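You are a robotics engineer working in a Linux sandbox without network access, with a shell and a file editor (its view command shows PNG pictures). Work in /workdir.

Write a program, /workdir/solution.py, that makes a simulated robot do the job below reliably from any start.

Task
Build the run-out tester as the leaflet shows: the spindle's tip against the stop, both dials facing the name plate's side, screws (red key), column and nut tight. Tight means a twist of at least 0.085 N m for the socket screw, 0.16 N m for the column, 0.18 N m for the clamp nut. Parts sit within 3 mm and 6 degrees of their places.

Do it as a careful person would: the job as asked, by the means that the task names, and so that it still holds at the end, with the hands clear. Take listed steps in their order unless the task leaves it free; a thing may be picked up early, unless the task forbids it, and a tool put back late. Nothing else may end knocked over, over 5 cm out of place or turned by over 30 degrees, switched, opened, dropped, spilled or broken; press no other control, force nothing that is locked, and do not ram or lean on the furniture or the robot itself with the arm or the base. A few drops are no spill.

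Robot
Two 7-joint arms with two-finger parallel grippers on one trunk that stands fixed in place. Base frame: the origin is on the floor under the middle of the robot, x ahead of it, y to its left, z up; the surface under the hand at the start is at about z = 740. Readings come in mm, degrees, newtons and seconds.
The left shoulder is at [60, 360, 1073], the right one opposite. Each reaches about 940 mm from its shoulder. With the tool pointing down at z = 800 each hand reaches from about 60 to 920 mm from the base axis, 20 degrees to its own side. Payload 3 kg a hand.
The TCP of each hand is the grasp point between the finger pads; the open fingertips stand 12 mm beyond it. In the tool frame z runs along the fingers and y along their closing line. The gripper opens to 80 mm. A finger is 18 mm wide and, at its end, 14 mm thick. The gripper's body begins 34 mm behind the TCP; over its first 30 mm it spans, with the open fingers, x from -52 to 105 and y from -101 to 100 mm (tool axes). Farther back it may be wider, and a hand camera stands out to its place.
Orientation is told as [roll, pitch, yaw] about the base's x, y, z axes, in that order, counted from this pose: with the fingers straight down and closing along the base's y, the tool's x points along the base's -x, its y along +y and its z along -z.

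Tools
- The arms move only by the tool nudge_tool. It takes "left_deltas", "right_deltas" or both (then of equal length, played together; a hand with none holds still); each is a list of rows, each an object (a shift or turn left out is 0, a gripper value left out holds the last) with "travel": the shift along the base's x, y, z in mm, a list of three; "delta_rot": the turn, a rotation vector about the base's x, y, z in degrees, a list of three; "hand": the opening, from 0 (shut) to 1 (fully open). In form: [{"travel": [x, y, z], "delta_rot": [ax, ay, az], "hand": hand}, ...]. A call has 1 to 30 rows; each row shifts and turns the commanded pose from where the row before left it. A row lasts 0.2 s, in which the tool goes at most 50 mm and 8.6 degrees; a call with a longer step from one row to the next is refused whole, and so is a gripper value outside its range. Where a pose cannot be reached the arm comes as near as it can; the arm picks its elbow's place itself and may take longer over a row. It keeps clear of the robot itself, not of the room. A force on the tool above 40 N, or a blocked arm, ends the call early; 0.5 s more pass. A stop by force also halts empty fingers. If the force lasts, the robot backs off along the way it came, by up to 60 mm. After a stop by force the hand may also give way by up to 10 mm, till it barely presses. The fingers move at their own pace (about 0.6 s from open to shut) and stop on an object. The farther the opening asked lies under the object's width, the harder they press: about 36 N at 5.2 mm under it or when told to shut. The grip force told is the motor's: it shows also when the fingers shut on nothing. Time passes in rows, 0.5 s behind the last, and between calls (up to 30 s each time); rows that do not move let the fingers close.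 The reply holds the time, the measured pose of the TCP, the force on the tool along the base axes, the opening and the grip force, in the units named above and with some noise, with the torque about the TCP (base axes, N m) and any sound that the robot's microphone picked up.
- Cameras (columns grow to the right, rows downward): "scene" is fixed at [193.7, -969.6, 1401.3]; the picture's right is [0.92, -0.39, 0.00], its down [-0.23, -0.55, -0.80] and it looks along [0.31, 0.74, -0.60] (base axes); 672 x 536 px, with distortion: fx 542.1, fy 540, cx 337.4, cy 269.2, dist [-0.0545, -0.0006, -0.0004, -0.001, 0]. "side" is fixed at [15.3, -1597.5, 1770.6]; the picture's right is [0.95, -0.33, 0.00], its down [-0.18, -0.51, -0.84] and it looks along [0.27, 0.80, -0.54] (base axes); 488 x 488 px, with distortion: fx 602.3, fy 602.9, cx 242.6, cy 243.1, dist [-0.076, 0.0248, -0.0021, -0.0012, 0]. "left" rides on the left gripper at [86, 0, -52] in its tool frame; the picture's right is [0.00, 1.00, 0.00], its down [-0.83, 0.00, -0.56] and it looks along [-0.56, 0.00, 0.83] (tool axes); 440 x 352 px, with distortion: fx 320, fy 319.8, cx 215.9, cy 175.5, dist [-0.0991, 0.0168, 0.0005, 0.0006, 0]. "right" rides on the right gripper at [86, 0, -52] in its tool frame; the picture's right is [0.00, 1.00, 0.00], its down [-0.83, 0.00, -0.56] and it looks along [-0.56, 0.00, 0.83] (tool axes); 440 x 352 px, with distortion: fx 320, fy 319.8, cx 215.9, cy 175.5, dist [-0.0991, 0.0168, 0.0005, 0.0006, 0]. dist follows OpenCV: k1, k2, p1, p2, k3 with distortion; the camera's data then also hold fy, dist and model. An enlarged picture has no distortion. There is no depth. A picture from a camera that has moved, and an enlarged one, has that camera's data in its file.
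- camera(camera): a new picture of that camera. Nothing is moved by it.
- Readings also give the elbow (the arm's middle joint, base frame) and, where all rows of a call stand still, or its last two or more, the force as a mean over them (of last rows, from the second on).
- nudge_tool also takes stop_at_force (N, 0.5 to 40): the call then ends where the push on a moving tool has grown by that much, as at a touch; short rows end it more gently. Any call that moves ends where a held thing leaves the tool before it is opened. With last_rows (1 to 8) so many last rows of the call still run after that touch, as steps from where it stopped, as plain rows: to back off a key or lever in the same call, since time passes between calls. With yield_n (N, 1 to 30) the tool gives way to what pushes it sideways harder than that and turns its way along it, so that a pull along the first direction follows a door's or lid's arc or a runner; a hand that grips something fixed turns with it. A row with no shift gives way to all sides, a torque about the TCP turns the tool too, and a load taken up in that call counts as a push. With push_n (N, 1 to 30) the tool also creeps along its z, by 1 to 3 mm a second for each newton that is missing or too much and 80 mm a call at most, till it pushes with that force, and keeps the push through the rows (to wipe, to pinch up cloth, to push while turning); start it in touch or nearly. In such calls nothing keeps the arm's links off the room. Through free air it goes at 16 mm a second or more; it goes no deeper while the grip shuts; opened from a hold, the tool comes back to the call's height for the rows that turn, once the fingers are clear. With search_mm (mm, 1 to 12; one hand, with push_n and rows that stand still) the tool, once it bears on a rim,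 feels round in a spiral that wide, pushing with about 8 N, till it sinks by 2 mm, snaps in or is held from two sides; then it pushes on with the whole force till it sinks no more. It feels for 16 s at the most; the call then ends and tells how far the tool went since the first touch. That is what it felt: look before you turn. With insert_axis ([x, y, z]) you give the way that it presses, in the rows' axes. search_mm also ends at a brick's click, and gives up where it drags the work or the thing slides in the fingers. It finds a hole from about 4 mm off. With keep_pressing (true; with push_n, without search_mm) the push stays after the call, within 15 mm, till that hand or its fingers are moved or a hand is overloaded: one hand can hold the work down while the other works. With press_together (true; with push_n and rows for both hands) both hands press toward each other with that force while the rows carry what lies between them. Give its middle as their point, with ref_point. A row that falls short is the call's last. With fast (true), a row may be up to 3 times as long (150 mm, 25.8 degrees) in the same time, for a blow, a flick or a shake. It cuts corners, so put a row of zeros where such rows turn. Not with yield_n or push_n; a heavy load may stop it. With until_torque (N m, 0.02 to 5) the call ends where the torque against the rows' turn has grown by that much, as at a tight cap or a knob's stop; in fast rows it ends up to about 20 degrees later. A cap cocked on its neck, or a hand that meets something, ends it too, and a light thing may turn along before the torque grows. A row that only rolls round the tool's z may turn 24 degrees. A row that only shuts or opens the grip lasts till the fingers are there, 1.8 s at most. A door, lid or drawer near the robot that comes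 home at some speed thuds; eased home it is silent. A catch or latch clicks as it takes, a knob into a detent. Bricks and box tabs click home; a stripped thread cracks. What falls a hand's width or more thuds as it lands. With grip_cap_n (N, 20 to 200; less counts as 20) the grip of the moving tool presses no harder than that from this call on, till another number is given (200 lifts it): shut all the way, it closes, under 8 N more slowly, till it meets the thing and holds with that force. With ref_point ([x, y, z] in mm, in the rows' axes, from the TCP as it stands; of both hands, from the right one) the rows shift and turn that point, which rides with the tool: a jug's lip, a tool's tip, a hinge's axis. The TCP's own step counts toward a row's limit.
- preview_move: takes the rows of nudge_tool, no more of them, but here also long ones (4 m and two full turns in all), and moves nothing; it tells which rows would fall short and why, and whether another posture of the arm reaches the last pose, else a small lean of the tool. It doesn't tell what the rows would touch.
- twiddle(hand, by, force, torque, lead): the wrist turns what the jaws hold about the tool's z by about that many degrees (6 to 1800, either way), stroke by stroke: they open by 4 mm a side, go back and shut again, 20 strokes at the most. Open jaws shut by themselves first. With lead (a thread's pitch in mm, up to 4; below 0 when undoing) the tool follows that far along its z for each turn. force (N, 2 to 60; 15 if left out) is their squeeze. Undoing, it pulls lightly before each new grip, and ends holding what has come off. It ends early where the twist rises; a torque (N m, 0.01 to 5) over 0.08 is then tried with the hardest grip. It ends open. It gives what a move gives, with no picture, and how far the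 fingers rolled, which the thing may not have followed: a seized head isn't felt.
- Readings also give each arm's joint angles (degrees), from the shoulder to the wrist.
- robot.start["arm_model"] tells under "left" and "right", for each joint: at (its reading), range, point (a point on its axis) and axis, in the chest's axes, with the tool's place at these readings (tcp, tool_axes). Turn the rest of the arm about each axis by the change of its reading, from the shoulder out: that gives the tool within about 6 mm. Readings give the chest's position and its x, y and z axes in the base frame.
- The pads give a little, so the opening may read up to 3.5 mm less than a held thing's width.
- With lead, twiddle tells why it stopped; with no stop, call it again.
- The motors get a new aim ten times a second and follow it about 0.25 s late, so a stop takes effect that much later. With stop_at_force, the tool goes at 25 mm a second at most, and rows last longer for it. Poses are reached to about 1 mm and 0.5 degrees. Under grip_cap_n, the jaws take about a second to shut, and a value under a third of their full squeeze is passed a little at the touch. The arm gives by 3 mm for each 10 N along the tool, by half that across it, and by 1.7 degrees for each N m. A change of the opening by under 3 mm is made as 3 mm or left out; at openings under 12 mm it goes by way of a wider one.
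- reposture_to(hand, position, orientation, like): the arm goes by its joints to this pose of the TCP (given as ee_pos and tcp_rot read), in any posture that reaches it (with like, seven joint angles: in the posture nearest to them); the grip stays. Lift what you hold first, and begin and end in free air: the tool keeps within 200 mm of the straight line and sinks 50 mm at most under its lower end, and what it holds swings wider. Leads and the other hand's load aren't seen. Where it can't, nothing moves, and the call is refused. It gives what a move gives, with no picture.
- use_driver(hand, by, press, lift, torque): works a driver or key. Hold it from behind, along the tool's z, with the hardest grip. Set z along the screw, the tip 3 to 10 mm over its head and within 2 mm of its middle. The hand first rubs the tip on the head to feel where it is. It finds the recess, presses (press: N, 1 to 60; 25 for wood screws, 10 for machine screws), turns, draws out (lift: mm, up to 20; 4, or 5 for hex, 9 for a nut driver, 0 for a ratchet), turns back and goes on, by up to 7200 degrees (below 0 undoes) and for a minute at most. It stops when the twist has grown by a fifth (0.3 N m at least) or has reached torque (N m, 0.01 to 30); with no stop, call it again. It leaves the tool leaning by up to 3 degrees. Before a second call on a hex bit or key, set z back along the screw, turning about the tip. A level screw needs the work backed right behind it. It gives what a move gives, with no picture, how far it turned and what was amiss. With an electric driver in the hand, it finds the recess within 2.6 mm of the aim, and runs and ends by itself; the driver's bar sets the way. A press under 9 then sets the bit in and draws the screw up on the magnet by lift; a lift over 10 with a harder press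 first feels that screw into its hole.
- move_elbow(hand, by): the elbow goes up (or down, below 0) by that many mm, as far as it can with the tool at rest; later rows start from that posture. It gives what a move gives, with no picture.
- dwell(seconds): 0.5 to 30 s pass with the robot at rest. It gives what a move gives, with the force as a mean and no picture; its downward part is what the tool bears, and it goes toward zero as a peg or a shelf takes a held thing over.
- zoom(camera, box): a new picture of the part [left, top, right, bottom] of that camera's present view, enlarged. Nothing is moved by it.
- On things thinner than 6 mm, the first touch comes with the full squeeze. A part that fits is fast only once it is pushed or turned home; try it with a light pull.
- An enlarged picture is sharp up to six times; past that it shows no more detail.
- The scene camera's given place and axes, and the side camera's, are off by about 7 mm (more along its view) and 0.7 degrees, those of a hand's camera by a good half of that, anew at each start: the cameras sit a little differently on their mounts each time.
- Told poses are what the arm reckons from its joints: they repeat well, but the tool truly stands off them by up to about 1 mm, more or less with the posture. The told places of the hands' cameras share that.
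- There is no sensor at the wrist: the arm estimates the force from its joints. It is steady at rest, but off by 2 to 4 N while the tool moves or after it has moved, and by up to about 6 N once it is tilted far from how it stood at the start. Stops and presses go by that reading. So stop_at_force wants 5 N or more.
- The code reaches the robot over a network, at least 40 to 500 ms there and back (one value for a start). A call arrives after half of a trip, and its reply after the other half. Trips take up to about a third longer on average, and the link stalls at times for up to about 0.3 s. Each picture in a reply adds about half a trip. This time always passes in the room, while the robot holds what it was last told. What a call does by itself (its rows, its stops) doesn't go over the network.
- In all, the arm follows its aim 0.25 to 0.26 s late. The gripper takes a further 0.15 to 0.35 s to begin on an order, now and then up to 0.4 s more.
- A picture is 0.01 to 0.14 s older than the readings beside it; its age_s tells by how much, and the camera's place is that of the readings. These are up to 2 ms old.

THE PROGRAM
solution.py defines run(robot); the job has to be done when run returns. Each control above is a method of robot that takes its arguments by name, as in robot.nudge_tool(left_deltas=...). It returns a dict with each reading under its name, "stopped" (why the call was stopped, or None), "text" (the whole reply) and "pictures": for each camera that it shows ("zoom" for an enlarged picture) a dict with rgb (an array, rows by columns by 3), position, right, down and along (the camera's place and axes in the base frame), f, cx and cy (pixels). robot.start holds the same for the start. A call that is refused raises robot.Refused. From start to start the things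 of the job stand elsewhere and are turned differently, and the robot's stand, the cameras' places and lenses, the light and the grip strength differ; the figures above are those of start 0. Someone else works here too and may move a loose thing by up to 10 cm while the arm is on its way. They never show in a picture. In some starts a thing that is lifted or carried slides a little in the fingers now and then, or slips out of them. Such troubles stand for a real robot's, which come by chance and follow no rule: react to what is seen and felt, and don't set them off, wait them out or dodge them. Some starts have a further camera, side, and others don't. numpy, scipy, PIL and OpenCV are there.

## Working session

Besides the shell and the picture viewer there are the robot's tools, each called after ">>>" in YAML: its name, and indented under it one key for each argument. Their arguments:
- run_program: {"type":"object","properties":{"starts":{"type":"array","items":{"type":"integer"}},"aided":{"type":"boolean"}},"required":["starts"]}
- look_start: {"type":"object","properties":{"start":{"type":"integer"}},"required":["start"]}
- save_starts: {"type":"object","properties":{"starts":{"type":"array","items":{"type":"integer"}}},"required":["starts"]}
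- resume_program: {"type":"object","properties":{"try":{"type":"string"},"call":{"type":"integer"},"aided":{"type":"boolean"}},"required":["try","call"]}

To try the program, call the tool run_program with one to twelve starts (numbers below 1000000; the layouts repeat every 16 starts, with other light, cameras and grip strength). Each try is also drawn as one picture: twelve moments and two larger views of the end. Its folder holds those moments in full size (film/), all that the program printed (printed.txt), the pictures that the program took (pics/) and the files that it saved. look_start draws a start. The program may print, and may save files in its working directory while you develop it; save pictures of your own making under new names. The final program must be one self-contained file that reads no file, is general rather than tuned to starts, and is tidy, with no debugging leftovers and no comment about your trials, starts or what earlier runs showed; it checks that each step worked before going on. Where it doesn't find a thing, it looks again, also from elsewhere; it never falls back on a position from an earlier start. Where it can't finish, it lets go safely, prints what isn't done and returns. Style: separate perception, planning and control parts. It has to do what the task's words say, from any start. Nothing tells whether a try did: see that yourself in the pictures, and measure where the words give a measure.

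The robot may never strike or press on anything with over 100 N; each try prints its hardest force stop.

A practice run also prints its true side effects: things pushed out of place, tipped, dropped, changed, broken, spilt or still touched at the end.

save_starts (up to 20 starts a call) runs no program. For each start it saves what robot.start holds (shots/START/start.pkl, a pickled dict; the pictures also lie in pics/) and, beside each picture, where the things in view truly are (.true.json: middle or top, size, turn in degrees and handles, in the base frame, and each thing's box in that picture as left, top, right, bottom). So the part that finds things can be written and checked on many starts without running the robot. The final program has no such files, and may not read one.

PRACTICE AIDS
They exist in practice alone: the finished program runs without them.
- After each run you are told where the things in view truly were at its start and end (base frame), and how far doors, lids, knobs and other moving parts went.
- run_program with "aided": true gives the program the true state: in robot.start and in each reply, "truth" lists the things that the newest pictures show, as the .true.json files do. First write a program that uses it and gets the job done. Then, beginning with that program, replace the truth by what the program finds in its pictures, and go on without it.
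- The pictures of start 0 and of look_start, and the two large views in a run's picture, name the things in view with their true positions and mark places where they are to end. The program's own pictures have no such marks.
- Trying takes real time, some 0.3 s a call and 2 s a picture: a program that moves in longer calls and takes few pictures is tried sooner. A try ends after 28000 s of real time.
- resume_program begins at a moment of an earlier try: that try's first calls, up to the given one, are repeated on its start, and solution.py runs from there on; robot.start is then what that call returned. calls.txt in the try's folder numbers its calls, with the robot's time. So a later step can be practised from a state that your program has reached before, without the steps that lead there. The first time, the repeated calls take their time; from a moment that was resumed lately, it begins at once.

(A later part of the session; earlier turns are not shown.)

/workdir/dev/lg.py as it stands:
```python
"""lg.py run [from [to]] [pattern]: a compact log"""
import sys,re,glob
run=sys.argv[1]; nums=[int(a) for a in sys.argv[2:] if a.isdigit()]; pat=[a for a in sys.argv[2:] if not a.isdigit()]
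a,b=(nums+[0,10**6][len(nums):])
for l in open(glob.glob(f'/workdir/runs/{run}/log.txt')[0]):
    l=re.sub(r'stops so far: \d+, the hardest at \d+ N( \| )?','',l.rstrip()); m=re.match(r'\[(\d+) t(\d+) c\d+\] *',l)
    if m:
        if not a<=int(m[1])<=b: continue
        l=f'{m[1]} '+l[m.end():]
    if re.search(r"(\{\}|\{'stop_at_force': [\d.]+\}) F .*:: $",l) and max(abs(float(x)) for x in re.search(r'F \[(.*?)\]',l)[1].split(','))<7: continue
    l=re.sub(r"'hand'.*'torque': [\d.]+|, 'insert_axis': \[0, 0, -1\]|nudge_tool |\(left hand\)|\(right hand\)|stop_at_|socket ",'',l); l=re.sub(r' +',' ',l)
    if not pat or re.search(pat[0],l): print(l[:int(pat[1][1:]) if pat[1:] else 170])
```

```bash
cd /workdir; cat runs/036_start69/log.txt | cut -c1-200 | grep -v "nudge_tool\|refit" | sed 's/ c[0-9]*\]/]/' | tail -130
```

```text
[399 t824]     reposture_to l 0 {} F [-0.8, 0.6, -2.4] Tz 0.02 w 13.2 z 1048.8 yaw 30 :: stops so far: 1, the hardest at 50 N
[401 t829]     reposture_to l 0 {} F [-0.5, 0.3, -2.1] Tz -0.06 w 13.2 z 1049.2 yaw -90 :: stops so far: 1, the hardest at 50 N
[403 t833]     reposture_to l 0 {} F [-0.6, 0.2, -0.2] Tz 0.02 w 13.2 z 1049.0 yaw 180 :: stops so far: 1, the hardest at 50 N
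[405 t846]     reposture_to l 0 {} F [0.7, 0.7, -0.4] Tz 0.08 w 13.2 z 913.9 yaw -180 :: stops so far: 1, the hardest at 50 N
[408 t851]     reposture_to l 0 {} F [0.0, 0.1, -0.5] Tz -0.13 w 13.2 z 914.1 yaw -90 :: stops so far: 1, the hardest at 50 N
[410 t858]     reposture_to l 0 {} F [-0.7, 1.0, -1.7] Tz -0.13 w 13.2 z 914.0 yaw 0 :: stops so far: 1, the hardest at 50 N
[411 t858] confirm key False 0.39 None [319.9, -28.8, 797.8] z[0.06, -0.04, -1.0] yaw175
[412 t867]     reposture_to l 0 {} F [0.9, 1.4, -3.0] Tz -0.11 w 13.2 z 993.1 yaw 0 :: stops so far: 1, the hardest at 50 N
[415 t872]     reposture_to l 0 {} F [-2.8, -0.2, -1.5] Tz 0.0 w 13.2 z 993.1 yaw -90 :: stops so far: 1, the hardest at 50 N
[416 t872] confirm key False 0.39 [291. -31. 850.] False
[417 t878]     reposture_to l 0 {} F [-0.2, 0.6, -1.0] Tz 0.05 w 13.2 z 992.1 yaw -90 :: stops so far: 1, the hardest at 50 N
[420 t882]     reposture_to l 0 {} F [-0.5, 2.4, -0.8] Tz -0.03 w 13.2 z 993.0 yaw 180 :: stops so far: 1, the hardest at 50 N
[421 t882] confirm key False 0.39 [418.  -1. 850.] False
[422 t887]     reposture_to l 0 {} F [-0.5, -0.6, -1.8] Tz -0.09 w 13.2 z 992.8 yaw 180 :: stops so far: 1, the hardest at 50 N
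[425 t892]     reposture_to l 0 {} F [1.7, 0.3, 0.6] Tz -0.02 w 13.2 z 992.6 yaw -90 :: stops so far: 1, the hardest at 50 N
[426 t892] confirm key False 0.39 [355.  61. 850.] False
[427 t898]     reposture_to l 0 {} F [-0.3, -0.3, -0.1] Tz -0.08 w 13.2 z 1263.8 yaw -30 :: stops so far: 1, the hardest at 50 N
[428 t901]     reposture_to r 0 {} F [1.7, -0.9, 0.8] Tz -0.02 w 0.0 z 1063.5 yaw 60 :: stops so far: 1, the hardest at 50 N
[430 t906]     reposture_to r 0 {} F [-0.5, -0.5, 0.8] Tz 0.03 w 0.0 z 1037.3 yaw -180 :: stops so far: 1, the hardest at 50 N
[432 t914]     reposture_to r 0 {} F [1.0, -2.0, 1.9] Tz -0.06 w 0.0 z 1037.3 yaw -60 :: stops so far: 1, the hardest at 50 N
[434 t924]     reposture_to r 0 {} F [1.8, -1.3, 1.1] Tz -0.05 w 0.0 z 999.9 yaw -30 :: stops so far: 1, the hardest at 50 N
[437 t931]     reposture_to r 0 {} F [-0.2, -1.3, 0.8] Tz -0.3 w 0.0 z 992.7 yaw 180 :: stops so far: 1, the hardest at 50 N
[438 t931] confirm key False 0.39 [ 344. -106.  850.] False
[439 t937]     reposture_to r 0 {} F [-1.5, -0.9, 1.4] Tz -0.06 w 0.0 z 992.9 yaw -180 :: stops so far: 1, the hardest at 50 N
[442 t942]     reposture_to r 0 {} F [2.5, 0.5, 1.5] Tz -0.03 w 0.0 z 992.7 yaw 90 :: stops so far: 1, the hardest at 50 N
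[443 t942] confirm key False 0.39 [428. -87. 850.] False
[444 t949]     reposture_to r 0 {} F [0.8, -1.3, -0.3] Tz -0.19 w 0.0 z 1264.2 yaw 39 :: stops so far: 1, the hardest at 50 N
[445 t952]     reposture_to l 0 {} F [-1.9, 1.4, -1.9] Tz -0.06 w 13.2 z 969.5 yaw -30 :: stops so far: 1, the hardest at 50 N
[447 t957]     reposture_to l 0 {} F [-0.1, 1.1, 0.4] Tz 0.15 w 13.2 z 957.6 yaw -180 :: stops so far: 1, the hardest at 50 N
[449 t960]     reposture_to l 0 {} F [-0.5, 1.7, -0.4] Tz -0.06 w 13.2 z 957.4 yaw 120 :: stops so far: 1, the hardest at 50 N
[451 t972]     reposture_to l 0 {} F [-1.0, 2.0, -1.3] Tz -0.12 w 13.2 z 992.9 yaw 120 :: stops so far: 1, the hardest at 50 N
[454 t981]     reposture_to l 0 {} F [0.8, 0.7, -2.4] Tz -0.07 w 13.2 z 992.8 yaw 30 :: stops so far: 1, the hardest at 50 N
[456 t989]     reposture_to l 0 {} F [1.4, 0.0, -1.4] Tz -0.03 w 13.2 z 992.7 yaw -60 :: stops so far: 1, the hardest at 50 N
[457 t989] confirm key False 0.39 [342. -33. 850.] False
[458 t997]     reposture_to l 0 {} F [0.1, 0.1, -0.6] Tz -0.03 w 13.2 z 992.5 yaw -60 :: stops so far: 1, the hardest at 50 N
[461 t1002]     reposture_to l 0 {} F [-0.5, 0.5, -1.1] Tz -0.09 w 13.2 z 992.7 yaw -150 :: stops so far: 1, the hardest at 50 N
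[463 t1010]     reposture_to l 0 {} F [0.2, 1.0, -0.3] Tz -0.07 w 13.2 z 992.8 yaw 120 :: stops so far: 1, the hardest at 50 N
[464 t1010] confirm key False 0.39 [377.  21. 850.] False
[465 t1020]     reposture_to l 0 {} F [-1.3, -0.6, -1.1] Tz 0.01 w 13.2 z 1263.3 yaw -115 :: stops so far: 1, the hardest at 50 N
[466 t1022]     reposture_to r 0 {} F [1.8, -1.0, 3.3] Tz -0.02 w 0.0 z 969.3 yaw 30 :: stops so far: 1, the hardest at 50 N
[468 t1028]     reposture_to r 0 {} F [-0.8, 0.2, -1.1] Tz -0.08 w 0.0 z 958.2 yaw -180 :: stops so far: 1, the hardest at 50 N
[470 t1031]     reposture_to r 0 {} F [2.5, 1.0, -0.2] Tz 0.04 w 0.0 z 957.9 yaw 120 :: stops so far: 1, the hardest at 50 N
[472 t1044]     reposture_to r 0 {} F [1.0, 1.5, -1.3] Tz -0.05 w 0.0 z 920.9 yaw 120 :: stops so far: 1, the hardest at 50 N
[475 t1050]     reposture_to r 0 {} F [2.4, -0.2, 0.3] Tz 0.11 w 0.0 z 914.1 yaw -30 :: stops so far: 1, the hardest at 50 N
[477 t1062]     reposture_to r 0 {} F [0.2, -0.7, 0.1] Tz -0.05 w 0.0 z 914.7 yaw -120 :: stops so far: 1, the hardest at 50 N
[478 t1062] confirm key False 0.33 None [316.2, -44.1, 796.3] z[0.04, 0.38, -0.92] yaw175
[479 t1071]     reposture_to r 0 {} F [-0.9, 0.3, -0.4] Tz -0.03 w 0.0 z 993.0 yaw -150 :: stops so far: 1, the hardest at 50 N
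[482 t1079]     reposture_to r 0 {} F [0.2, 0.4, 1.7] Tz 0.04 w 0.0 z 992.1 yaw -30 :: stops so far: 1, the hardest at 50 N
[484 t1088]     reposture_to r 0 {} F [0.7, 0.1, -0.8] Tz -0.13 w 0.0 z 1000.0 yaw 90 :: stops so far: 1, the hardest at 50 N
[485 t1088] confirm key False 0.33 [335. -58. 850.] False
[486 t1096]     reposture_to r 0 {} F [0.6, 0.8, -1.2] Tz -0.23 w 0.0 z 999.8 yaw 90 :: stops so far: 1, the hardest at 50 N
[489 t1102]     reposture_to r 0 {} F [0.8, 0.1, 1.0] Tz -0.16 w 0.0 z 992.6 yaw -150 :: stops so far: 1, the hardest at 50 N
[491 t1114]     reposture_to r 0 {} F [1.2, -0.8, 0.9] Tz -0.06 w 0.0 z 992.6 yaw -30 :: stops so far: 1, the hardest at 50 N
[492 t1114] confirm key False 0.33 [387. -97. 850.] False
[493 t1121]     reposture_to r 0 {} F [-0.6, -0.3, 1.2] Tz -0.12 w 0.0 z 992.4 yaw -30 :: stops so far: 1, the hardest at 50 N
[496 t1126]     reposture_to r 0 {} F [1.5, 1.1, 1.7] Tz 0.02 w 0.0 z 993.1 yaw 60 :: stops so far: 1, the hardest at 50 N
[497 t1126] confirm key False 0.33 [416. -43. 850.] False
[498 t1132]     reposture_to r 0 {} F [-0.2, 0.1, 2.2] Tz -0.02 w 0.0 z 958.2 yaw 60 :: stops so far: 1, the hardest at 50 N
[500 t1137]     reposture_to r 0 {} F [-0.2, 0.2, 0.8] Tz -0.09 w 0.0 z 957.6 yaw 150 :: stops so far: 1, the hardest at 50 N
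[502 t1143]     reposture_to r 0 {} F [3.1, -0.9, 0.4] Tz 0.32 w 0.0 z 969.8 yaw -60 :: stops so far: 1, the hardest at 50 N
[504 t1150]     reposture_to r 0 {} F [1.6, 3.9, 2.4] Tz 0.06 w 0.0 z 1000.1 yaw -60 :: stops so far: 1, the hardest at 50 N
[507 t1158]     reposture_to r 0 {} F [-1.0, 1.1, 2.4] Tz 0.06 w 0.0 z 992.5 yaw 150 :: stops so far: 1, the hardest at 50 N
[508 t1158] confirm key False 0.33 [466. -34. 850.] False
[509 t1163]     reposture_to r 0 {} F [0.1, 1.0, -0.2] Tz 0.02 w 0.0 z 1263.5 yaw 95 :: stops so far: 1, the hardest at 50 N
[510 t1166]     reposture_to l 0 {} F [0.3, 2.9, -1.1] Tz -0.01 w 13.2 z 957.4 yaw -120 :: stops so far: 1, the hardest at 50 N
[512 t1170]     reposture_to l 0 {} F [-0.5, 2.0, -0.1] Tz -0.19 w 13.2 z 958.1 yaw 150 :: stops so far: 1, the hardest at 50 N
[514 t1178]     reposture_to l 0 {} F [2.7, 1.8, 0.0] Tz 0.08 w 13.2 z 957.4 yaw 60 :: stops so far: 1, the hardest at 50 N
[516 t1184]     reposture_to l 0 {} F [-0.4, 0.1, -1.4] Tz -0.04 w 13.2 z 999.6 yaw 60 :: stops so far: 1, the hardest at 50 N
[519 t1192]     reposture_to l 0 {} F [-1.1, 1.3, -0.6] Tz -0.1 w 13.2 z 992.8 yaw -150 :: stops so far: 1, the hardest at 50 N
[521 t1198]     reposture_to l 0 {} F [0.7, 1.1, 0.0] Tz -0.2 w 13.2 z 992.4 yaw -60 :: stops so far: 1, the hardest at 50 N
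[522 t1198] confirm key False 0.33 [416. 114. 850.] False
[523 t1204]     reposture_to l 0 {} F [-0.2, 0.8, 0.3] Tz -0.01 w 13.2 z 1263.4 yaw -9 :: stops so far: 1, the hardest at 50 N
[524 t1207]     reposture_to r 0 {} F [1.8, -0.6, -0.3] Tz -0.05 w 0.0 z 958.8 yaw 90 :: stops so far: 1, the hardest at 50 N
[526 t1212]     reposture_to r 0 {} F [0.2, -0.3, 0.8] Tz -0.18 w 0.0 z 946.6 yaw -150 :: stops so far: 1, the hardest at 50 N
[528 t1215]     reposture_to r 0 {} F [1.1, 1.8, 1.8] Tz -0.09 w 0.0 z 947.0 yaw 150 :: stops so far: 1, the hardest at 50 N
[530 t1227]     reposture_to r 0 {} F [0.3, 0.3, 2.2] Tz 0.06 w 0.0 z 992.3 yaw 150 :: stops so far: 1, the hardest at 50 N
[533 t1232]     reposture_to r 0 {} F [2.2, -0.6, 1.0] Tz -0.13 w 0.0 z 992.7 yaw 60 :: stops so far: 1, the hardest at 50 N
[534 t1232] confirm key False 0.33 [394. -41. 850.] False
[535 t1238]     reposture_to r 0 {} F [1.1, 0.3, -0.5] Tz 0.08 w 0.0 z 1000.2 yaw 60 :: stops so far: 1, the hardest at 50 N
[538 t1244]     reposture_to r 0 {} F [0.8, -1.1, 1.1] Tz -0.12 w 0.0 z 993.0 yaw -150 :: stops so far: 1, the hardest at 50 N
[539 t1244] confirm key False 0.33 [332. -97. 850.] False
[540 t1251]     reposture_to r 0 {} F [2.7, 0.9, 2.1] Tz 0.01 w 0.0 z 946.0 yaw -180 :: stops so far: 1, the hardest at 50 N
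[542 t1256]     reposture_to r 0 {} F [0.9, -1.3, 0.2] Tz -0.19 w 0.0 z 957.8 yaw 30 :: stops so far: 1, the hardest at 50 N
[544 t1261]     reposture_to r 0 {} F [0.8, -0.2, 1.9] Tz 0.04 w 0.0 z 913.6 yaw 120 :: stops so far: 1, the hardest at 50 N
[546 t1268]     reposture_to r 0 {} F [0.1, -0.6, -2.1] Tz -0.06 w 0.0 z 992.6 yaw 150 :: stops so far: 1, the hardest at 50 N
[549 t1274]     reposture_to r 0 {} F [0.8, 0.3, 1.1] Tz -0.08 w 0.0 z 1000.1 yaw 0 :: stops so far: 1, the hardest at 50 N
[550 t1274] confirm key False 0.33 [ 405. -297.  850.] False
[551 t1277]     reposture_to r 0 {} F [-0.8, -2.1, 0.2] Tz -0.01 w 0.0 z 958.1 yaw 0 :: stops so far: 1, the hardest at 50 N
[553 t1282]     reposture_to r 0 {} F [2.0, 0.8, 0.5] Tz -0.12 w 0.0 z 946.4 yaw 150 :: stops so far: 1, the hardest at 50 N
[555 t1286]     reposture_to r 0 {} F [0.8, 2.5, 0.1] Tz -0.07 w 0.0 z 946.5 yaw 90 :: stops so far: 1, the hardest at 50 N
[557 t1291]     reposture_to r 0 {} F [0.0, 0.5, -0.2] Tz -0.09 w 0.0 z 999.9 yaw 90 :: stops so far: 1, the hardest at 50 N
[560 t1297]     reposture_to r 0 {} F [0.7, -1.4, 1.1] Tz -0.05 w 0.0 z 992.8 yaw -150 :: stops so far: 1, the hardest at 50 N
[561 t1297] confirm key False 0.33 [ 419. -211.  850.] False
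[562 t1299]     reposture_to r 0 {} F [-0.5, -1.9, -0.2] Tz 0.06 w 0.0 z 992.4 yaw -150 :: stops so far: 1, the hardest at 50 N
[565 t1304]     reposture_to r 0 {} F [1.0, 2.0, 0.1] Tz -0.05 w 0.0 z 992.1 yaw 120 :: stops so far: 1, the hardest at 50 N
[566 t1304] confirm key False 0.33 [ 468. -168.  850.] False
[567 t1306]     reposture_to r 0 {} F [-0.3, -0.9, -0.3] Tz 0.08 w 0.0 z 947.2 yaw 120 :: stops so far: 1, the hardest at 50 N
[569 t1310]     reposture_to r 0 {} F [0.8, 1.0, 0.4] Tz 0.04 w 0.0 z 946.9 yaw 30 :: stops so far: 1, the hardest at 50 N
[571 t1314]     reposture_to r 0 {} F [-0.5, -2.1, -0.1] Tz -0.01 w 0.0 z 947.0 yaw -60 :: stops so far: 1, the hardest at 50 N
[573 t1321]     reposture_to r 0 {} F [2.4, -0.3, -1.8] Tz 0.08 w 0.0 z 993.0 yaw -60 :: stops so far: 1, the hardest at 50 N
[576 t1330]     reposture_to r 0 {} F [0.2, 0.3, -1.3] Tz -0.02 w 0.0 z 992.9 yaw -150 :: stops so far: 1, the hardest at 50 N
[577 t1330] confirm key False 0.33 [ 450. -126.  850.] False
[577 t1330]   ! stow_key the key was not found
[577 t1330] Traceback (most recent call last):
  File "solution.py", line 3454, in run
    try: main(job)
         ~~~~^^^^^
  File "solution.py", line 3492, in main
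    job.stow_key()
    ~~~~~~~~~~~~^^
  File "solution.py", line 3384, in g
    try: r=f(self,*a,**k)
           ~^^^^^^^^^^^^^
  File "solution.py", line 3278, in stow_key
    self.fitter.stow(self.key)
    ~~~~~~~~~~~~~~~~^^^^^^^^^^
  File "solution.py", line 2967, in stow
    contact = self.bring(key, board, [T], KEY_BLOCK_HEIGHT)
  File "solution.py", line 2895, in bring
    arm = self.handler.fetch(part, places(), entry, coaxial)
  File "solution.py", line 2750, in fetch
    plan = self.uncover(part, goals, entry, coaxial)
  File "solution.py", line 2758, in uncover
    self.eyes.locate(part)
    ~~~~~~~~~~~~~~~~^^^^^^
  File "solution.py", line 2543, in locate
    raise Failure(f"the {part.kind.name} was not found")
<run_path>.Failure: the key was not found

[577 t1330] end MB 623 grip 41.0 base [426.5, 66.5, 761.6] z[-0.0, 0.0, 1.0] yaw-60
```

```bash
cd /workdir; python dev/lg.py 036_start69 209 345 . x210 | grep -v "refit\|reposture_to\| [lr] [0-9]* {" | head -110
```

```text
215 confirm key True 1.15 None [353.2, 292.3, 806.0] z[-0.0, -0.0, 1.0] yaw-93
215 plan key 2.4 r w15 o27 lean0 c0.0 G[0.0, 0.0, 108.0] | r w15 o27 lean0 c0.0 G[0.0, 0.0, 108.0]
221 sight 1.00 [-0.6 0.2 1.1] 0.5
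224 gripped w 14.3 missed [0.6 0.6 0.2] F [ 2. -1.3 1.6]
226 in_hand 0.60 [0.3, 0.0, -0.0] [-0.2 -0.9 -0. ]
232 in_hand 0.59 [-0.3, -0.0, 0.7] [-0.1 0. 0.1]
233 0.193 [ 0.01 0.02 -0.28] 15 tip in tool [ -0.3 0.4 108.3]
235 0.194 [0.22 0.18 0.11] 12 tip in tool [ -0.4 0.3 108.3]
235 found [355.5 80.4 778. ] [ 0.2 0.3 -0.2]
237 felt [ 0.4 0.3 106.9] [ 0.6 -2.4 2.1]
239 0.186 [ 0.89 -0.14 1.06] 15 tip in tool [ 0.6 1.5 106.9]
240 FAIL the screw is not where it was
246 in_hand 0.57 [-0.5, -0.0, 1.0] [ 0.5 -0.6 0.1]
247 0.193 [-0.02 -0.04 -0.35] 15 tip in tool [ -0.3 0.4 107.9]
249 0.183 [-0.29 -0.25 -0.25] 12 tip in tool [ -0.4 1.3 107.9]
249 found [355.5 80. 778.3] [-0.4 -0.3 -0.1]
251 felt [ 0.3 1.3 106.6] [0.4 0.1 2.6]
253 0.185 [ 0.32 -0.06 -0.65] 15 tip in tool [ 0.9 1. 106.6]
255 enter True (0, 0) z777.7 q7 -187.0 tip [0.9, 0.2, -2.1] tool [0.4, 0.9] lag [-1.0, -0.2, -0.3] F [0.5, -1.8, 4.6] Tz 0.13
256 turn 12 {'until_torque': 0.3, 'fast': True} None q7 99.2 Tz 0.08 F [-0.1 -1.6 4.4] w 14.3 tip [355.8 81. 774.5] False []
259 0.183 [ 0.51 -0.13 -0.75] 18 tip in tool [ 0.3 1.2 106.6]
261 enter True (0, 0) z776.9 q7 -193.7 tip [1.1, -0.1, -2.2] tool [0.1, 1.1] lag [-0.4, -0.1, -0.0] F [1.7, -3.9, 5.9] Tz 0.18
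262 turn 13 {'until_torque': 0.3, 'fast': True} None q7 98.0 Tz -0.06 F [-0.8 0.1 0.1] w 14.3 tip [356.5 80.9 773.7] False []
265 0.175 [ 0.02 -0.01 -2.44] 15 tip in tool [ 0.1 0.8 106.6]
267 enter True (0, 0) z774.5 q7 -194.1 tip [0.6, 0.1, -0.6] tool [0.2, 0.6] lag [-0.8, -0.3, -2.0] F [0.7, -1.8, 5.1] Tz 0.29
268 turn 13 {'until_torque': 0.3, 'fast': True} None q7 98.9 Tz -0.13 F [ 0.3 -0.8 5.4] w 14.3 tip [356.1 81. 772.9] False []
271 0.169 [-0.44 0.17 0.1 ] 18 tip in tool [ -0.3 -0.1 106.6]
273 enter True (0, 0) z774.6 q7 -138.9 tip [0.2, 0.4, -1.5] tool [0.3, -0.3] lag [-0.5, -0.3, -1.6] F [2.4, 0.0, 7.3] Tz -0.02
274 turn 11 {'until_torque': 0.3, 'fast': True} None q7 97.7 Tz -0.06 F [-0.5 -1.3 5.1] w 14.3 tip [355.6 79.8 772.3] False []
277 0.180 [ 0.22 -0.09 0.26] 15 tip in tool [ -0.4 1.1 106.6]
279 enter True (0, 0) z774.8 q7 -138.4 tip [0.3, -0.4, -2.5] tool [0.1, 0.5] lag [-0.6, -0.0, -0.6] F [-1.5, 0.5, 3.6] Tz 0.15
280 turn 11 {'until_torque': 0.3, 'fast': True} None q7 95.9 Tz 0.07 F [-0.7 1.1 2.4] w 14.3 tip [356. 80.6 771.7] False []
283 0.177 [ 0.11 -0.06 -0.76] 12 tip in tool [ -0.7 1.2 106.6]
285 enter True (0, 0) z774.1 q7 -137.4 tip [0.1, -0.4, -2.4] tool [-0.1, 0.4] lag [-0.5, -0.0, -0.8] F [0.8, -1.3, 5.4] Tz 0.0
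286 turn 10 {'until_torque': 0.3, 'fast': True} None q7 91.5 Tz 0.0 F [-0.9 -0.1 5. ] w 14.3 tip [356.2 80.6 770.9] False []
289 0.170 [-0.21 0.13 -0.83] 12 tip in tool [ -1.2 0.1 106.6]
291 enter True (0, 0) z773.2 q7 -138.6 tip [-0.0, 0.3, -2.3] tool [-0.0, -0.3] lag [-0.9, -0.5, -0.6] F [1.2, 1.0, 3.4] Tz -0.03
292 turn 10 {'until_torque': 0.3, 'fast': True} None q7 86.9 Tz 0.01 F [ 0.3 -1.5 3.2] w 14.3 tip [355.8 80.4 770.1] False []
295 0.171 [-0.19 0.14 -0.31] 12 tip in tool [ -1.3 -0.3 106.6]
297 enter True (0, 0) z772.9 q7 -140.7 tip [0.1, 0.7, -2.6] tool [0.2, -0.7] lag [-0.3, -0.5, -0.5] F [0.4, -1.4, 3.0] Tz 0.0
298 turn 10 {'until_torque': 0.3, 'fast': True} stopped in row 8 ( q7 2.8 Tz -0.42 F [-1.1 4.1 2. ] w 14.3 tip [355.7 79.7 769.9] False []
299 turn 10 {'until_torque': 0.3} stopped in row 7 ( q7 11.3 Tz 0.06 F [0.9 0.6 1.6] w 14.3 tip [355.7 79.9 769.9] False []
300 turn 6 {'until_torque': 0.3} stopped in row 3 ( q7 13.0 Tz -0.05 F [1.7 0.1 0. ] w 14.3 tip [355.6 79.9 769.9] False []
302 turn 16 {'until_torque': 0.3} stopped in row 7 ( q7 13.8 Tz 0.31 F [ 1.4 -1.2 1.7] w 14.3 tip [355.7 79.8 769.9] False []
303 turn 16 {'until_torque': 0.45} stopped in row 16 q7 28.0 Tz 0.75 F [ 0.2 -1.1 0. ] w 14.3 tip [355.5 79.9 769.9] False []
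304 turn 16 {'until_torque': 0.6} None q7 42.0 Tz 0.75 F [-1.2 -0.2 2.4] w 14.6 tip [355.4 80. 769.9] False []
305 turn 16 {'until_torque': 0.9} None q7 55.8 Tz 0.74 F [ 2. 1.2 -1.2] w 16.2 tip [355. 79.8 770.3] False []
309 height 0.86 0.47
310 ! travel the right arm did not arrive
310 FAIL the right arm did not arrive
314 FAIL the key has slipped out
314 ===== stow_key 9min
319 confirm key False 0.17 None [400.6, 3.9, 758.0] z[-0.01, 0.0, 1.0] yaw-179
332 confirm key False 0.17 [352. -82. 850.] False
337 confirm key False 0.17 [286. 14. 850.] False
342 confirm key False 0.17 [414. -17. 850.] False
 File "solution.py", line 3454, in run
 try: main(job)
 ~~~~^^^^^
 File "solution.py", line 3492, in main
 job.stow_key()
 ~~~~~~~~~~~~^^
 File "solution.py", line 3384, in g
 try: r=f(self,*a,**k)
 ~^^^^^^^^^^^^^
 File "solution.py", line 3278, in stow_key
 self.fitter.stow(self.key)
 ~~~~~~~~~~~~~~~~^^^^^^^^^^
 File "solution.py", line 2967, in stow
 contact = self.bring(key, board, [T], KEY_BLOCK_HEIGHT)
 File "solution.py", line 2895, in bring
 arm = self.handler.fetch(part, places(), entry, coaxial)
 File "solution.py", line 2750, in fetch
 plan = self.uncover(part, goals, entry, coaxial)
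 File "solution.py", line 2758, in uncover
 self.eyes.locate(part)
 ~~~~~~~~~~~~~~~~^^^^^^
 File "solution.py", line 2543, in locate
 raise Failure(f"the {part.kind.name} was not found")
<run_path>.Failure: the key was not found
```

```bash
cd /workdir && wc -l src/*.py && ls dev
```

```text
    12 src/00_head.py
   311 src/10_geometry.py
   187 src/20_models.py
    78 src/25_leaflet.py
   199 src/30_view.py
   121 src/35_fit.py
   358 src/40_search.py
    21 src/45_socket.py
   116 src/50_kinematics.py
   175 src/55_world.py
   452 src/60_grasps.py
   110 src/70_control.py
   135 src/75_motion.py
   423 src/80_looking.py
   154 src/85_handling.py
   125 src/88_fitting.py
   165 src/89_tightening.py
   167 src/90_task.py
  3309 total
b.sh
build.py
cmp.py
collect.py
dbg.py
debug.py
dry.py
edit.py
lg.py
lib.py
measure.py
mini.py
mkworlds.py
mont.py
mount0.pkl
par.sh
rv.py
show.py
t_conf.py
t_fix.py
t_hex.py
t_nut.py
t_plan.py
truth.py
why.py
whynot.py
x_all.py
x_exp.py
x_ins.py
x_key.py
x_near.py
x_pop.py
x_rep.py
x_survey.py
x_vee.py
```

```bash
cd /workdir && cat src/89_tightening.py
```

```text
# ======================================================================================
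# Control: tightening
# ======================================================================================

SEATED = 2.2        # how far a threaded part may seem to stand above its seat and yet be down
LOOK_OVER = 18.0    # how high the key's tip is over a socket while that is looked at
KEY_TWIST = 0.3     # N m; the wrist's own friction counts toward it
PECKS = ((0, 0), (0, 0), (0, 0), (0.8, 0), (-0.8, 0))       # where the key tries for a socket, in turn


class Tightener:
    def __init__(self, rig, world, mover, eyes, fitter):
        self.rig, self.world, self.mover, self.eyes, self.fitter = rig, world, mover, eyes, fitter
        self.handler, self.planner = fitter.handler, fitter.handler.planner

    def free_arc(self, arm, start, about, angle, step):
        """As much of a turn about the vertical through a point, from a pose on, as the room and the wrist allow."""
        room, hand = self.mover.room(arm), hand_shape(arm.width + 8)
        path = arc(start, about, np.clip(angle, *arm.chain.roll_left(arm.joints)), step)
        return list(itertools.takewhile(lambda T: room.around(hand, T, 3) > 2, path))

    # ---- with the key

    def drive(self, seat, key):
        """Runs a socket screw down with the key, stroke by stroke, and tightens it."""
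        base, head = self.world.base, seat.T[:3, 3] + (SCREW_LENGTH + seat.thread.length) * Z
        if any(arm.load is key and not arm.grasp.coaxial for arm in self.rig.arms):
            self.fitter.stow(key)
        arm = self.fitter.bring(key, base, [pose(head + 6 * Z, turn(Z, yaw)) for yaw in range(0, 360, 30)], 0, coaxial=True).arm
        try:
            socket = self.find_socket(arm, apply(seat.part.T, SCREW_LENGTH * Z))
            self.feel_tip(arm, socket)
            self.run_down(arm, socket, seat.thread)
        finally:
            self.mover.slide(arm, shifted(arm.aim, LOOK_OVER * Z), 6.0)
        if self.eyes.height_over(arm, seat) > SEATED:
            raise Failure("the socket screw is not down")

    def with_tip_at(self, arm, point, yaw=None):
        """The tool pose that has the key upright, its tip at a point and its handle along yaw."""
        return pose(point, turn(Z, heading(arm.load.T[:3, 0]) if yaw is None else yaw)) @ inverse(arm.hold)

    def swing_over(self, arm, socket, angle):
        """Lifts the key to where the camera sees the socket past it, and turns it by up to so much."""
        lift = glide(arm.aim, shifted(arm.aim, (socket[2] + LOOK_OVER - arm.load.T[2, 3]) * Z), 8.0)
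        self.rig.play(arm, lift + lift[-1:] + self.free_arc(arm, lift[-1], socket, angle, 25), fast=True)
        self.handler.check_hold(arm)

    def find_socket(self, arm, near):
        """The middle of a screw's socket, as seen from two sides."""
        lines = [self.eyes.socket(arm, near)[0]]
        self.swing_over(arm, near, 160 if arm.chain.roll_left(arm.joints)[1] > 120 else -160)
        lines.append(self.eyes.socket(arm, near)[0])
        if angle_between(lines[0][1], lines[1][1]) < 15 or np.linalg.norm(crossing(lines) - near) > 8:
            raise Failure("the screw's socket could not be placed")
        return crossing(lines)

    def feel_tip(self, arm, socket):
        """The camera tells on which sight line the key's tip is; a touch on the screw's rim tells how far along."""
        key = arm.load
        self.mover.slide(arm, self.with_tip_at(arm, socket + 6 * Z + 3.5 * key.T[:3, 1]), 6.0)
        if self.mover.slide(arm, shifted(arm.aim, -13 * Z), 1.2, 6.0):
            raise Failure("the key did not meet the screw")
        sight = key.T[:3, 3] - apply(arm.T, arm.camera.place)
        arm.holds(key, shifted(key.T, sight / sight[2] * (socket[2] + COUNTERSINK - key.T[2, 3])))

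    def run_down(self, arm, socket, thread):
        """Before each stroke the socket is looked at: for how its flats stand, and for how far down it has gone."""
        idle = 0
        while idle < len(PECKS):
            self.swing_over(arm, socket, 360)
            sight, flat = self.eyes.socket(arm, socket)
            seen = crossing([sight, (socket, Z)])
            if np.linalg.norm((seen - socket)[:2]) > 0.8 or abs(seen[2] - socket[2]) > 2.5:
                raise Failure("the screw is not where it was")
            idle = 0 if seen[2] < socket[2] - 0.4 else idle
            socket = np.array([*socket[:2], seen[2]])
            if self.enter(arm, socket, flat, PECKS[idle]) and self.key_stroke(arm, socket, thread):
                return
            idle += 1
        raise Failure("the key does not turn the screw")

    def enter(self, arm, socket, flat, offset):
        """Turns the key to suit the socket and lets it down; tells whether it has gone in."""
        yaw = heading(arm.load.T[:3, 0])
        yaw -= (yaw - flat + 6) % 60 - 6
        over = self.with_tip_at(arm, socket + 4 * Z + turn(Z, yaw) @ (*offset, 0), yaw)
        self.mover.slide(arm, over, 5.0)
        self.mover.slide(arm, shifted(over, (over @ arm.hold - arm.load.T)[:3, 3] - 7 * Z), 2.5)
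        return arm.load.T[2, 3] < socket[2] + 0.35

    def key_stroke(self, arm, socket, thread):
        """Turns the key clockwise as far as it goes; tells whether the screw is tight: it then stops the key again and again."""
        def stopped(angle, step, **options):
            start = shifted(arm.aim, (arm.load.T - arm.aim @ arm.hold)[:3, 3] * (1, 1, 0))
            path = self.free_arc(arm, start, socket, angle, step)
            path = [shifted(T, -thread.pitch * step * count / 360 * Z) for count, T in enumerate(path)]
            return bool(path) and bool(self.rig.play(arm, path, until_torque=KEY_TWIST, **options)["stopped"])

        tight = stopped(-360, 25, fast=True) and stopped(-20, 2) and stopped(-12, 2)
        self.mover.slide(arm, arc(arm.aim, socket, 4, 4)[0])
        return tight

    # ---- by hand

    def start_thread(self, contact):
        """Turns a part that has just been set on its thread for as far as there is room, so that the thread takes."""
        arm = contact.arm
        path = self.free_arc(arm, arm.aim, arm.load.T[:3, 3], -90, 6)
        if path:
            self.rig.play(arm, path, until_torque=0.25)

    def tighten(self, seat, gauge_seat):
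        """Tightens the column or the nut by hand. The nut would drag the gauge arm round, so the other hand bars that."""
        plan = seat.kind is NUT and self.planner.steadied_strokes(seat.part, seat.thread, gauge_seat)
        plan = plan or self.planner.strokes(seat.part, seat.thread)
        if plan is None:
            raise Failure(f"there is no room to turn the {seat.kind.name}")
        if plan.helper is None:
            self.mover.park(self.rig.other(plan.arm))
            return self.turn_down(seat, plan)
        with self.fitter.fingers_at(plan.helper) as push:
            self.mover.slide(push.arm, shifted(push.T, (push.arm.aim - push.arm.T)[:3, 3]), 1.0, 6.0)
            self.turn_down(seat, plan)

    def turn_down(self, seat, plan):
        """Screws a part down between the fingers, stroke by stroke, till it is tight."""
        part, thread, arm, start, span = seat.part, seat.thread, plan.arm, plan.start, plan.span
        self.rig.grip(arm, thread.opening)
        self.mover.travel(arm, backed(start, STAND_OFF), plan.posture, start)
        left = self.eyes.height_over(arm, seat)
        start = pose(apply(part.T, thread.grip_height * Z), start[:3, :3])
        self.mover.slide(arm, backed(start, 8), 4.0, 10.0)
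        self.mover.settle(arm, start)
        lowest = shifted(arm.aim, -left * Z)
        tight, spare = False, 900
        try:
            while not tight and spare > 0:
                turned, stopped = self.stroke(arm, shifted(lowest, left * Z), span, thread, 10, thread.twist)
                spare -= (span if stopped else turned) if left < SEATED or stopped else 0
                left = max(0.0, left - thread.pitch * turned / 360)
                if stopped:
                    for _ in range(2):
                        self.stroke(arm, shifted(lowest, left * Z), span, thread, thread.pace, 1.6 * thread.twist)
                    tight = self.stroke(arm, shifted(lowest, left * Z), 40, thread, 3, 1.1 * thread.twist)[1]
        finally:
            self.handler.let_go(arm, thread.opening)
        if self.eyes.height_over(arm, seat) > SEATED or not tight:
            raise Failure(f"the {part.kind.name} did not get tight")

    def stroke(self, arm, start, span, thread, pace, twist):
        """Takes a new grip at a pose and turns clockwise, pace degrees a row, till the twist has grown by so much.

        The hand comes to the pose the same way round, so that the joints' friction does not count as twist.
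        Returns how far it turned, and whether the twist stopped it."""
        before = arc(start, start[:3, 3], 4, 4)[-1]
        if self.rig.play(arm, glide(arm.aim, before, turn_step=20) + [start])["stopped"]:
            raise Failure("the hand met something while it took a new grip")
        self.rig.grip(arm, 0)
        if abs(arm.width - thread.width + 1) > 3:
            raise Failure("the fingers did not get their grip")
        reply = self.rig.play(arm, arc(arm.aim, arm.aim[:3, 3], -span, pace), until_torque=twist)
        turned = gap(start, arm.T)[1]
        self.rig.grip(arm, thread.opening)
        return turned, bool(reply["stopped"])
```

```bash
cd /workdir && cat src/90_task.py
```

```text
# ======================================================================================
# The job
# ======================================================================================

ATTEMPTS = 6        # at each step
SETBACKS = 30       # in all


class Job:
    """Works through the leaflet. What comes next follows from what is done, so a step that comes undone is repeated."""

    def __init__(self, robot):
        self.rig, self.world = Rig(robot), World()
        self.mover = Mover(self.rig, self.world)
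        self.eyes = Eyes(self.rig, self.world, self.mover)
        self.handler = Handler(self.rig, self.world, self.mover, self.eyes)
        self.fitter = Fitter(self.rig, self.world, self.mover, self.eyes, self.handler)
        self.tightener = Tightener(self.rig, self.world, self.mover, self.eyes, self.fitter)
        self.steps = leaflet_steps()
        self.seats = [seat for seats in self.steps for seat in seats]
        self.surveyed = self.key_out = self.inspected = False
        self.tried = Counter()

    @property
    def key(self):
        return self.world.loose(KEY)[0]

    def seat_of(self, kind):
        return next(seat for seat in self.seats if seat.kind is kind)

    def open_steps(self):
        """What is still to do, in order: (words, action, the seat that it is about, if any)."""
        if not self.surveyed:
            yield "find the base and the parts", self.survey, ()
        for seats in self.steps:
            for seat in seats:
                if seat.part is None:
                    yield f"put in the {seat.kind.name}", self.put, (seat,)
            for seat in seats:
                if not seat.finished and (seat.thread or seat.kind is SPINDLE):
                    words = f"tighten the {seat.kind.name}" if seat.thread else "push the spindle against the stop"
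                    yield words, self.finish, (seat,)
            if seats[0].kind is SCREW and self.key_out:
                yield "put the key back", self.stow_key, ()
        if not self.inspected:
            yield "check the finished tester", self.inspect, ()

    def run(self):
        failures = Counter()
        for words, action, seats in iter(lambda: next(self.open_steps(), None), None):
            try:
                action(*seats)
            except Failure as failure:
                print(f"Could not {words}: {failure}.")
                failures[action, seats] += 1
                if failures[action, seats] >= ATTEMPTS or sum(failures.values()) >= SETBACKS:
                    break
                self.recover(seats, thorough=failures[action, seats] % 2 == 0)
        self.withdraw()
        undone = [words for words, _, _ in self.open_steps()]
        print("Not done: " + "; ".join(undone) + "." if undone else "The run-out tester is built.")

    # ---- the steps

    def survey(self):
        self.eyes.survey()
        self.surveyed = True

    def put(self, seat):
        base, held = self.world.base, [arm.load for arm in self.rig.arms]

        def within(part, limits):
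            return part.T is not None and part not in held and \
                any((np.array(unlike(part.kind, part.T, base.T @ T)) < limits).all() for T in seat.rests(seat.loose))

        part = min(self.world.loose(seat.kind),
                   key=lambda each: (not within(each, (20, 180)), each not in held, self.tried[each], each.T is None))
        self.tried[part] += 1
        if within(part, (20, 180)):
            self.eyes.locate(part)
        if not within(part, (2, 4)):
            contact = self.fitter.put_in(part, seat)
            if seat.by_hand:
                self.tightener.start_thread(contact)
            self.fitter.release(contact, base, seat.rests)
        self.note(seat, part)

    def finish(self, seat):
        if seat.kind is SPINDLE:
            self.fitter.push_home(seat)
        elif seat.by_hand:
            self.tightener.tighten(seat, self.seat_of(ARM))
        else:
            self.key_out = True
            self.tightener.drive(seat, self.key)
        seat.finished = True
        for clamped in self.seats:
            if seat.kind is NUT and clamped.sag is not None:
                clamped.part.T = self.world.base.T @ clamped.T

    def stow_key(self):
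        self.fitter.stow(self.key)
        self.key_out = False

    def inspect(self):
        self.audit(self.seats)
        spindle = self.seat_of(SPINDLE)
        if spindle.part and self.eyes.slid_by(spindle.part) > 1.5:
            spindle.finished = False
        self.inspected = len(list(self.open_steps())) == 1
        if not self.inspected:
            raise Failure("a part has left its place")

    def note(self, seat, part):
        """Notes which part, if any, is in a seat."""
        seat.part, seat.finished = part, False
        self.world.built = [seat.part for seat in self.seats if seat.part]

    # ---- when something has gone wrong

    def audit(self, seats):
        """Looks whether those parts that are neither screwed tight nor shut in are still in their seats."""
        base = self.world.base
        for seat in seats:
            shut_in = any(other.kind is CAPTOR.get(seat.kind) for other in self.world.built)
            if seat.part and not shut_in and not (seat.thread and seat.finished) and \
                    not self.eyes.finds_at(seat.part, base, seat.rests(inverse(base.T) @ seat.part.T)):
                self.note(seat, None)

    def recover(self, seats, thorough):
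        """Gets the hands clear and the picture of the bench right again, above all at some seats."""
        for arm in self.rig.arms:
            with contextlib.suppress(Failure):
                if arm.load:
                    self.handler.check_hold(arm)
            with contextlib.suppress(Failure):
                self.mover.get_clear(arm)
        self.eyes.find_strays()
        for arm in self.rig.arms:
            if arm.load and thorough:
                self.empty(arm)
        with contextlib.suppress(Failure):
            self.audit(self.seats if thorough else seats)

    def empty(self, arm):
        """Frees a hand: the key goes back into its block if it can, all else is laid down."""
        with contextlib.suppress(Failure):
            if arm.load.kind is KEY:
                self.fitter.stow(arm.load)
        with contextlib.suppress(Failure):
            if arm.load:
                self.handler.put_down(arm)

    def withdraw(self):
        """Lays down what the hands still hold, and takes them up and away."""
        for arm in self.rig.arms:
            with contextlib.suppress(Failure):
                self.mover.get_clear(arm)
            if arm.load:
                self.empty(arm)
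        for arm in self.rig.arms:
            with contextlib.suppress(Failure):
                self.mover.park(arm)


def run(robot):
    Job(robot).run()
```

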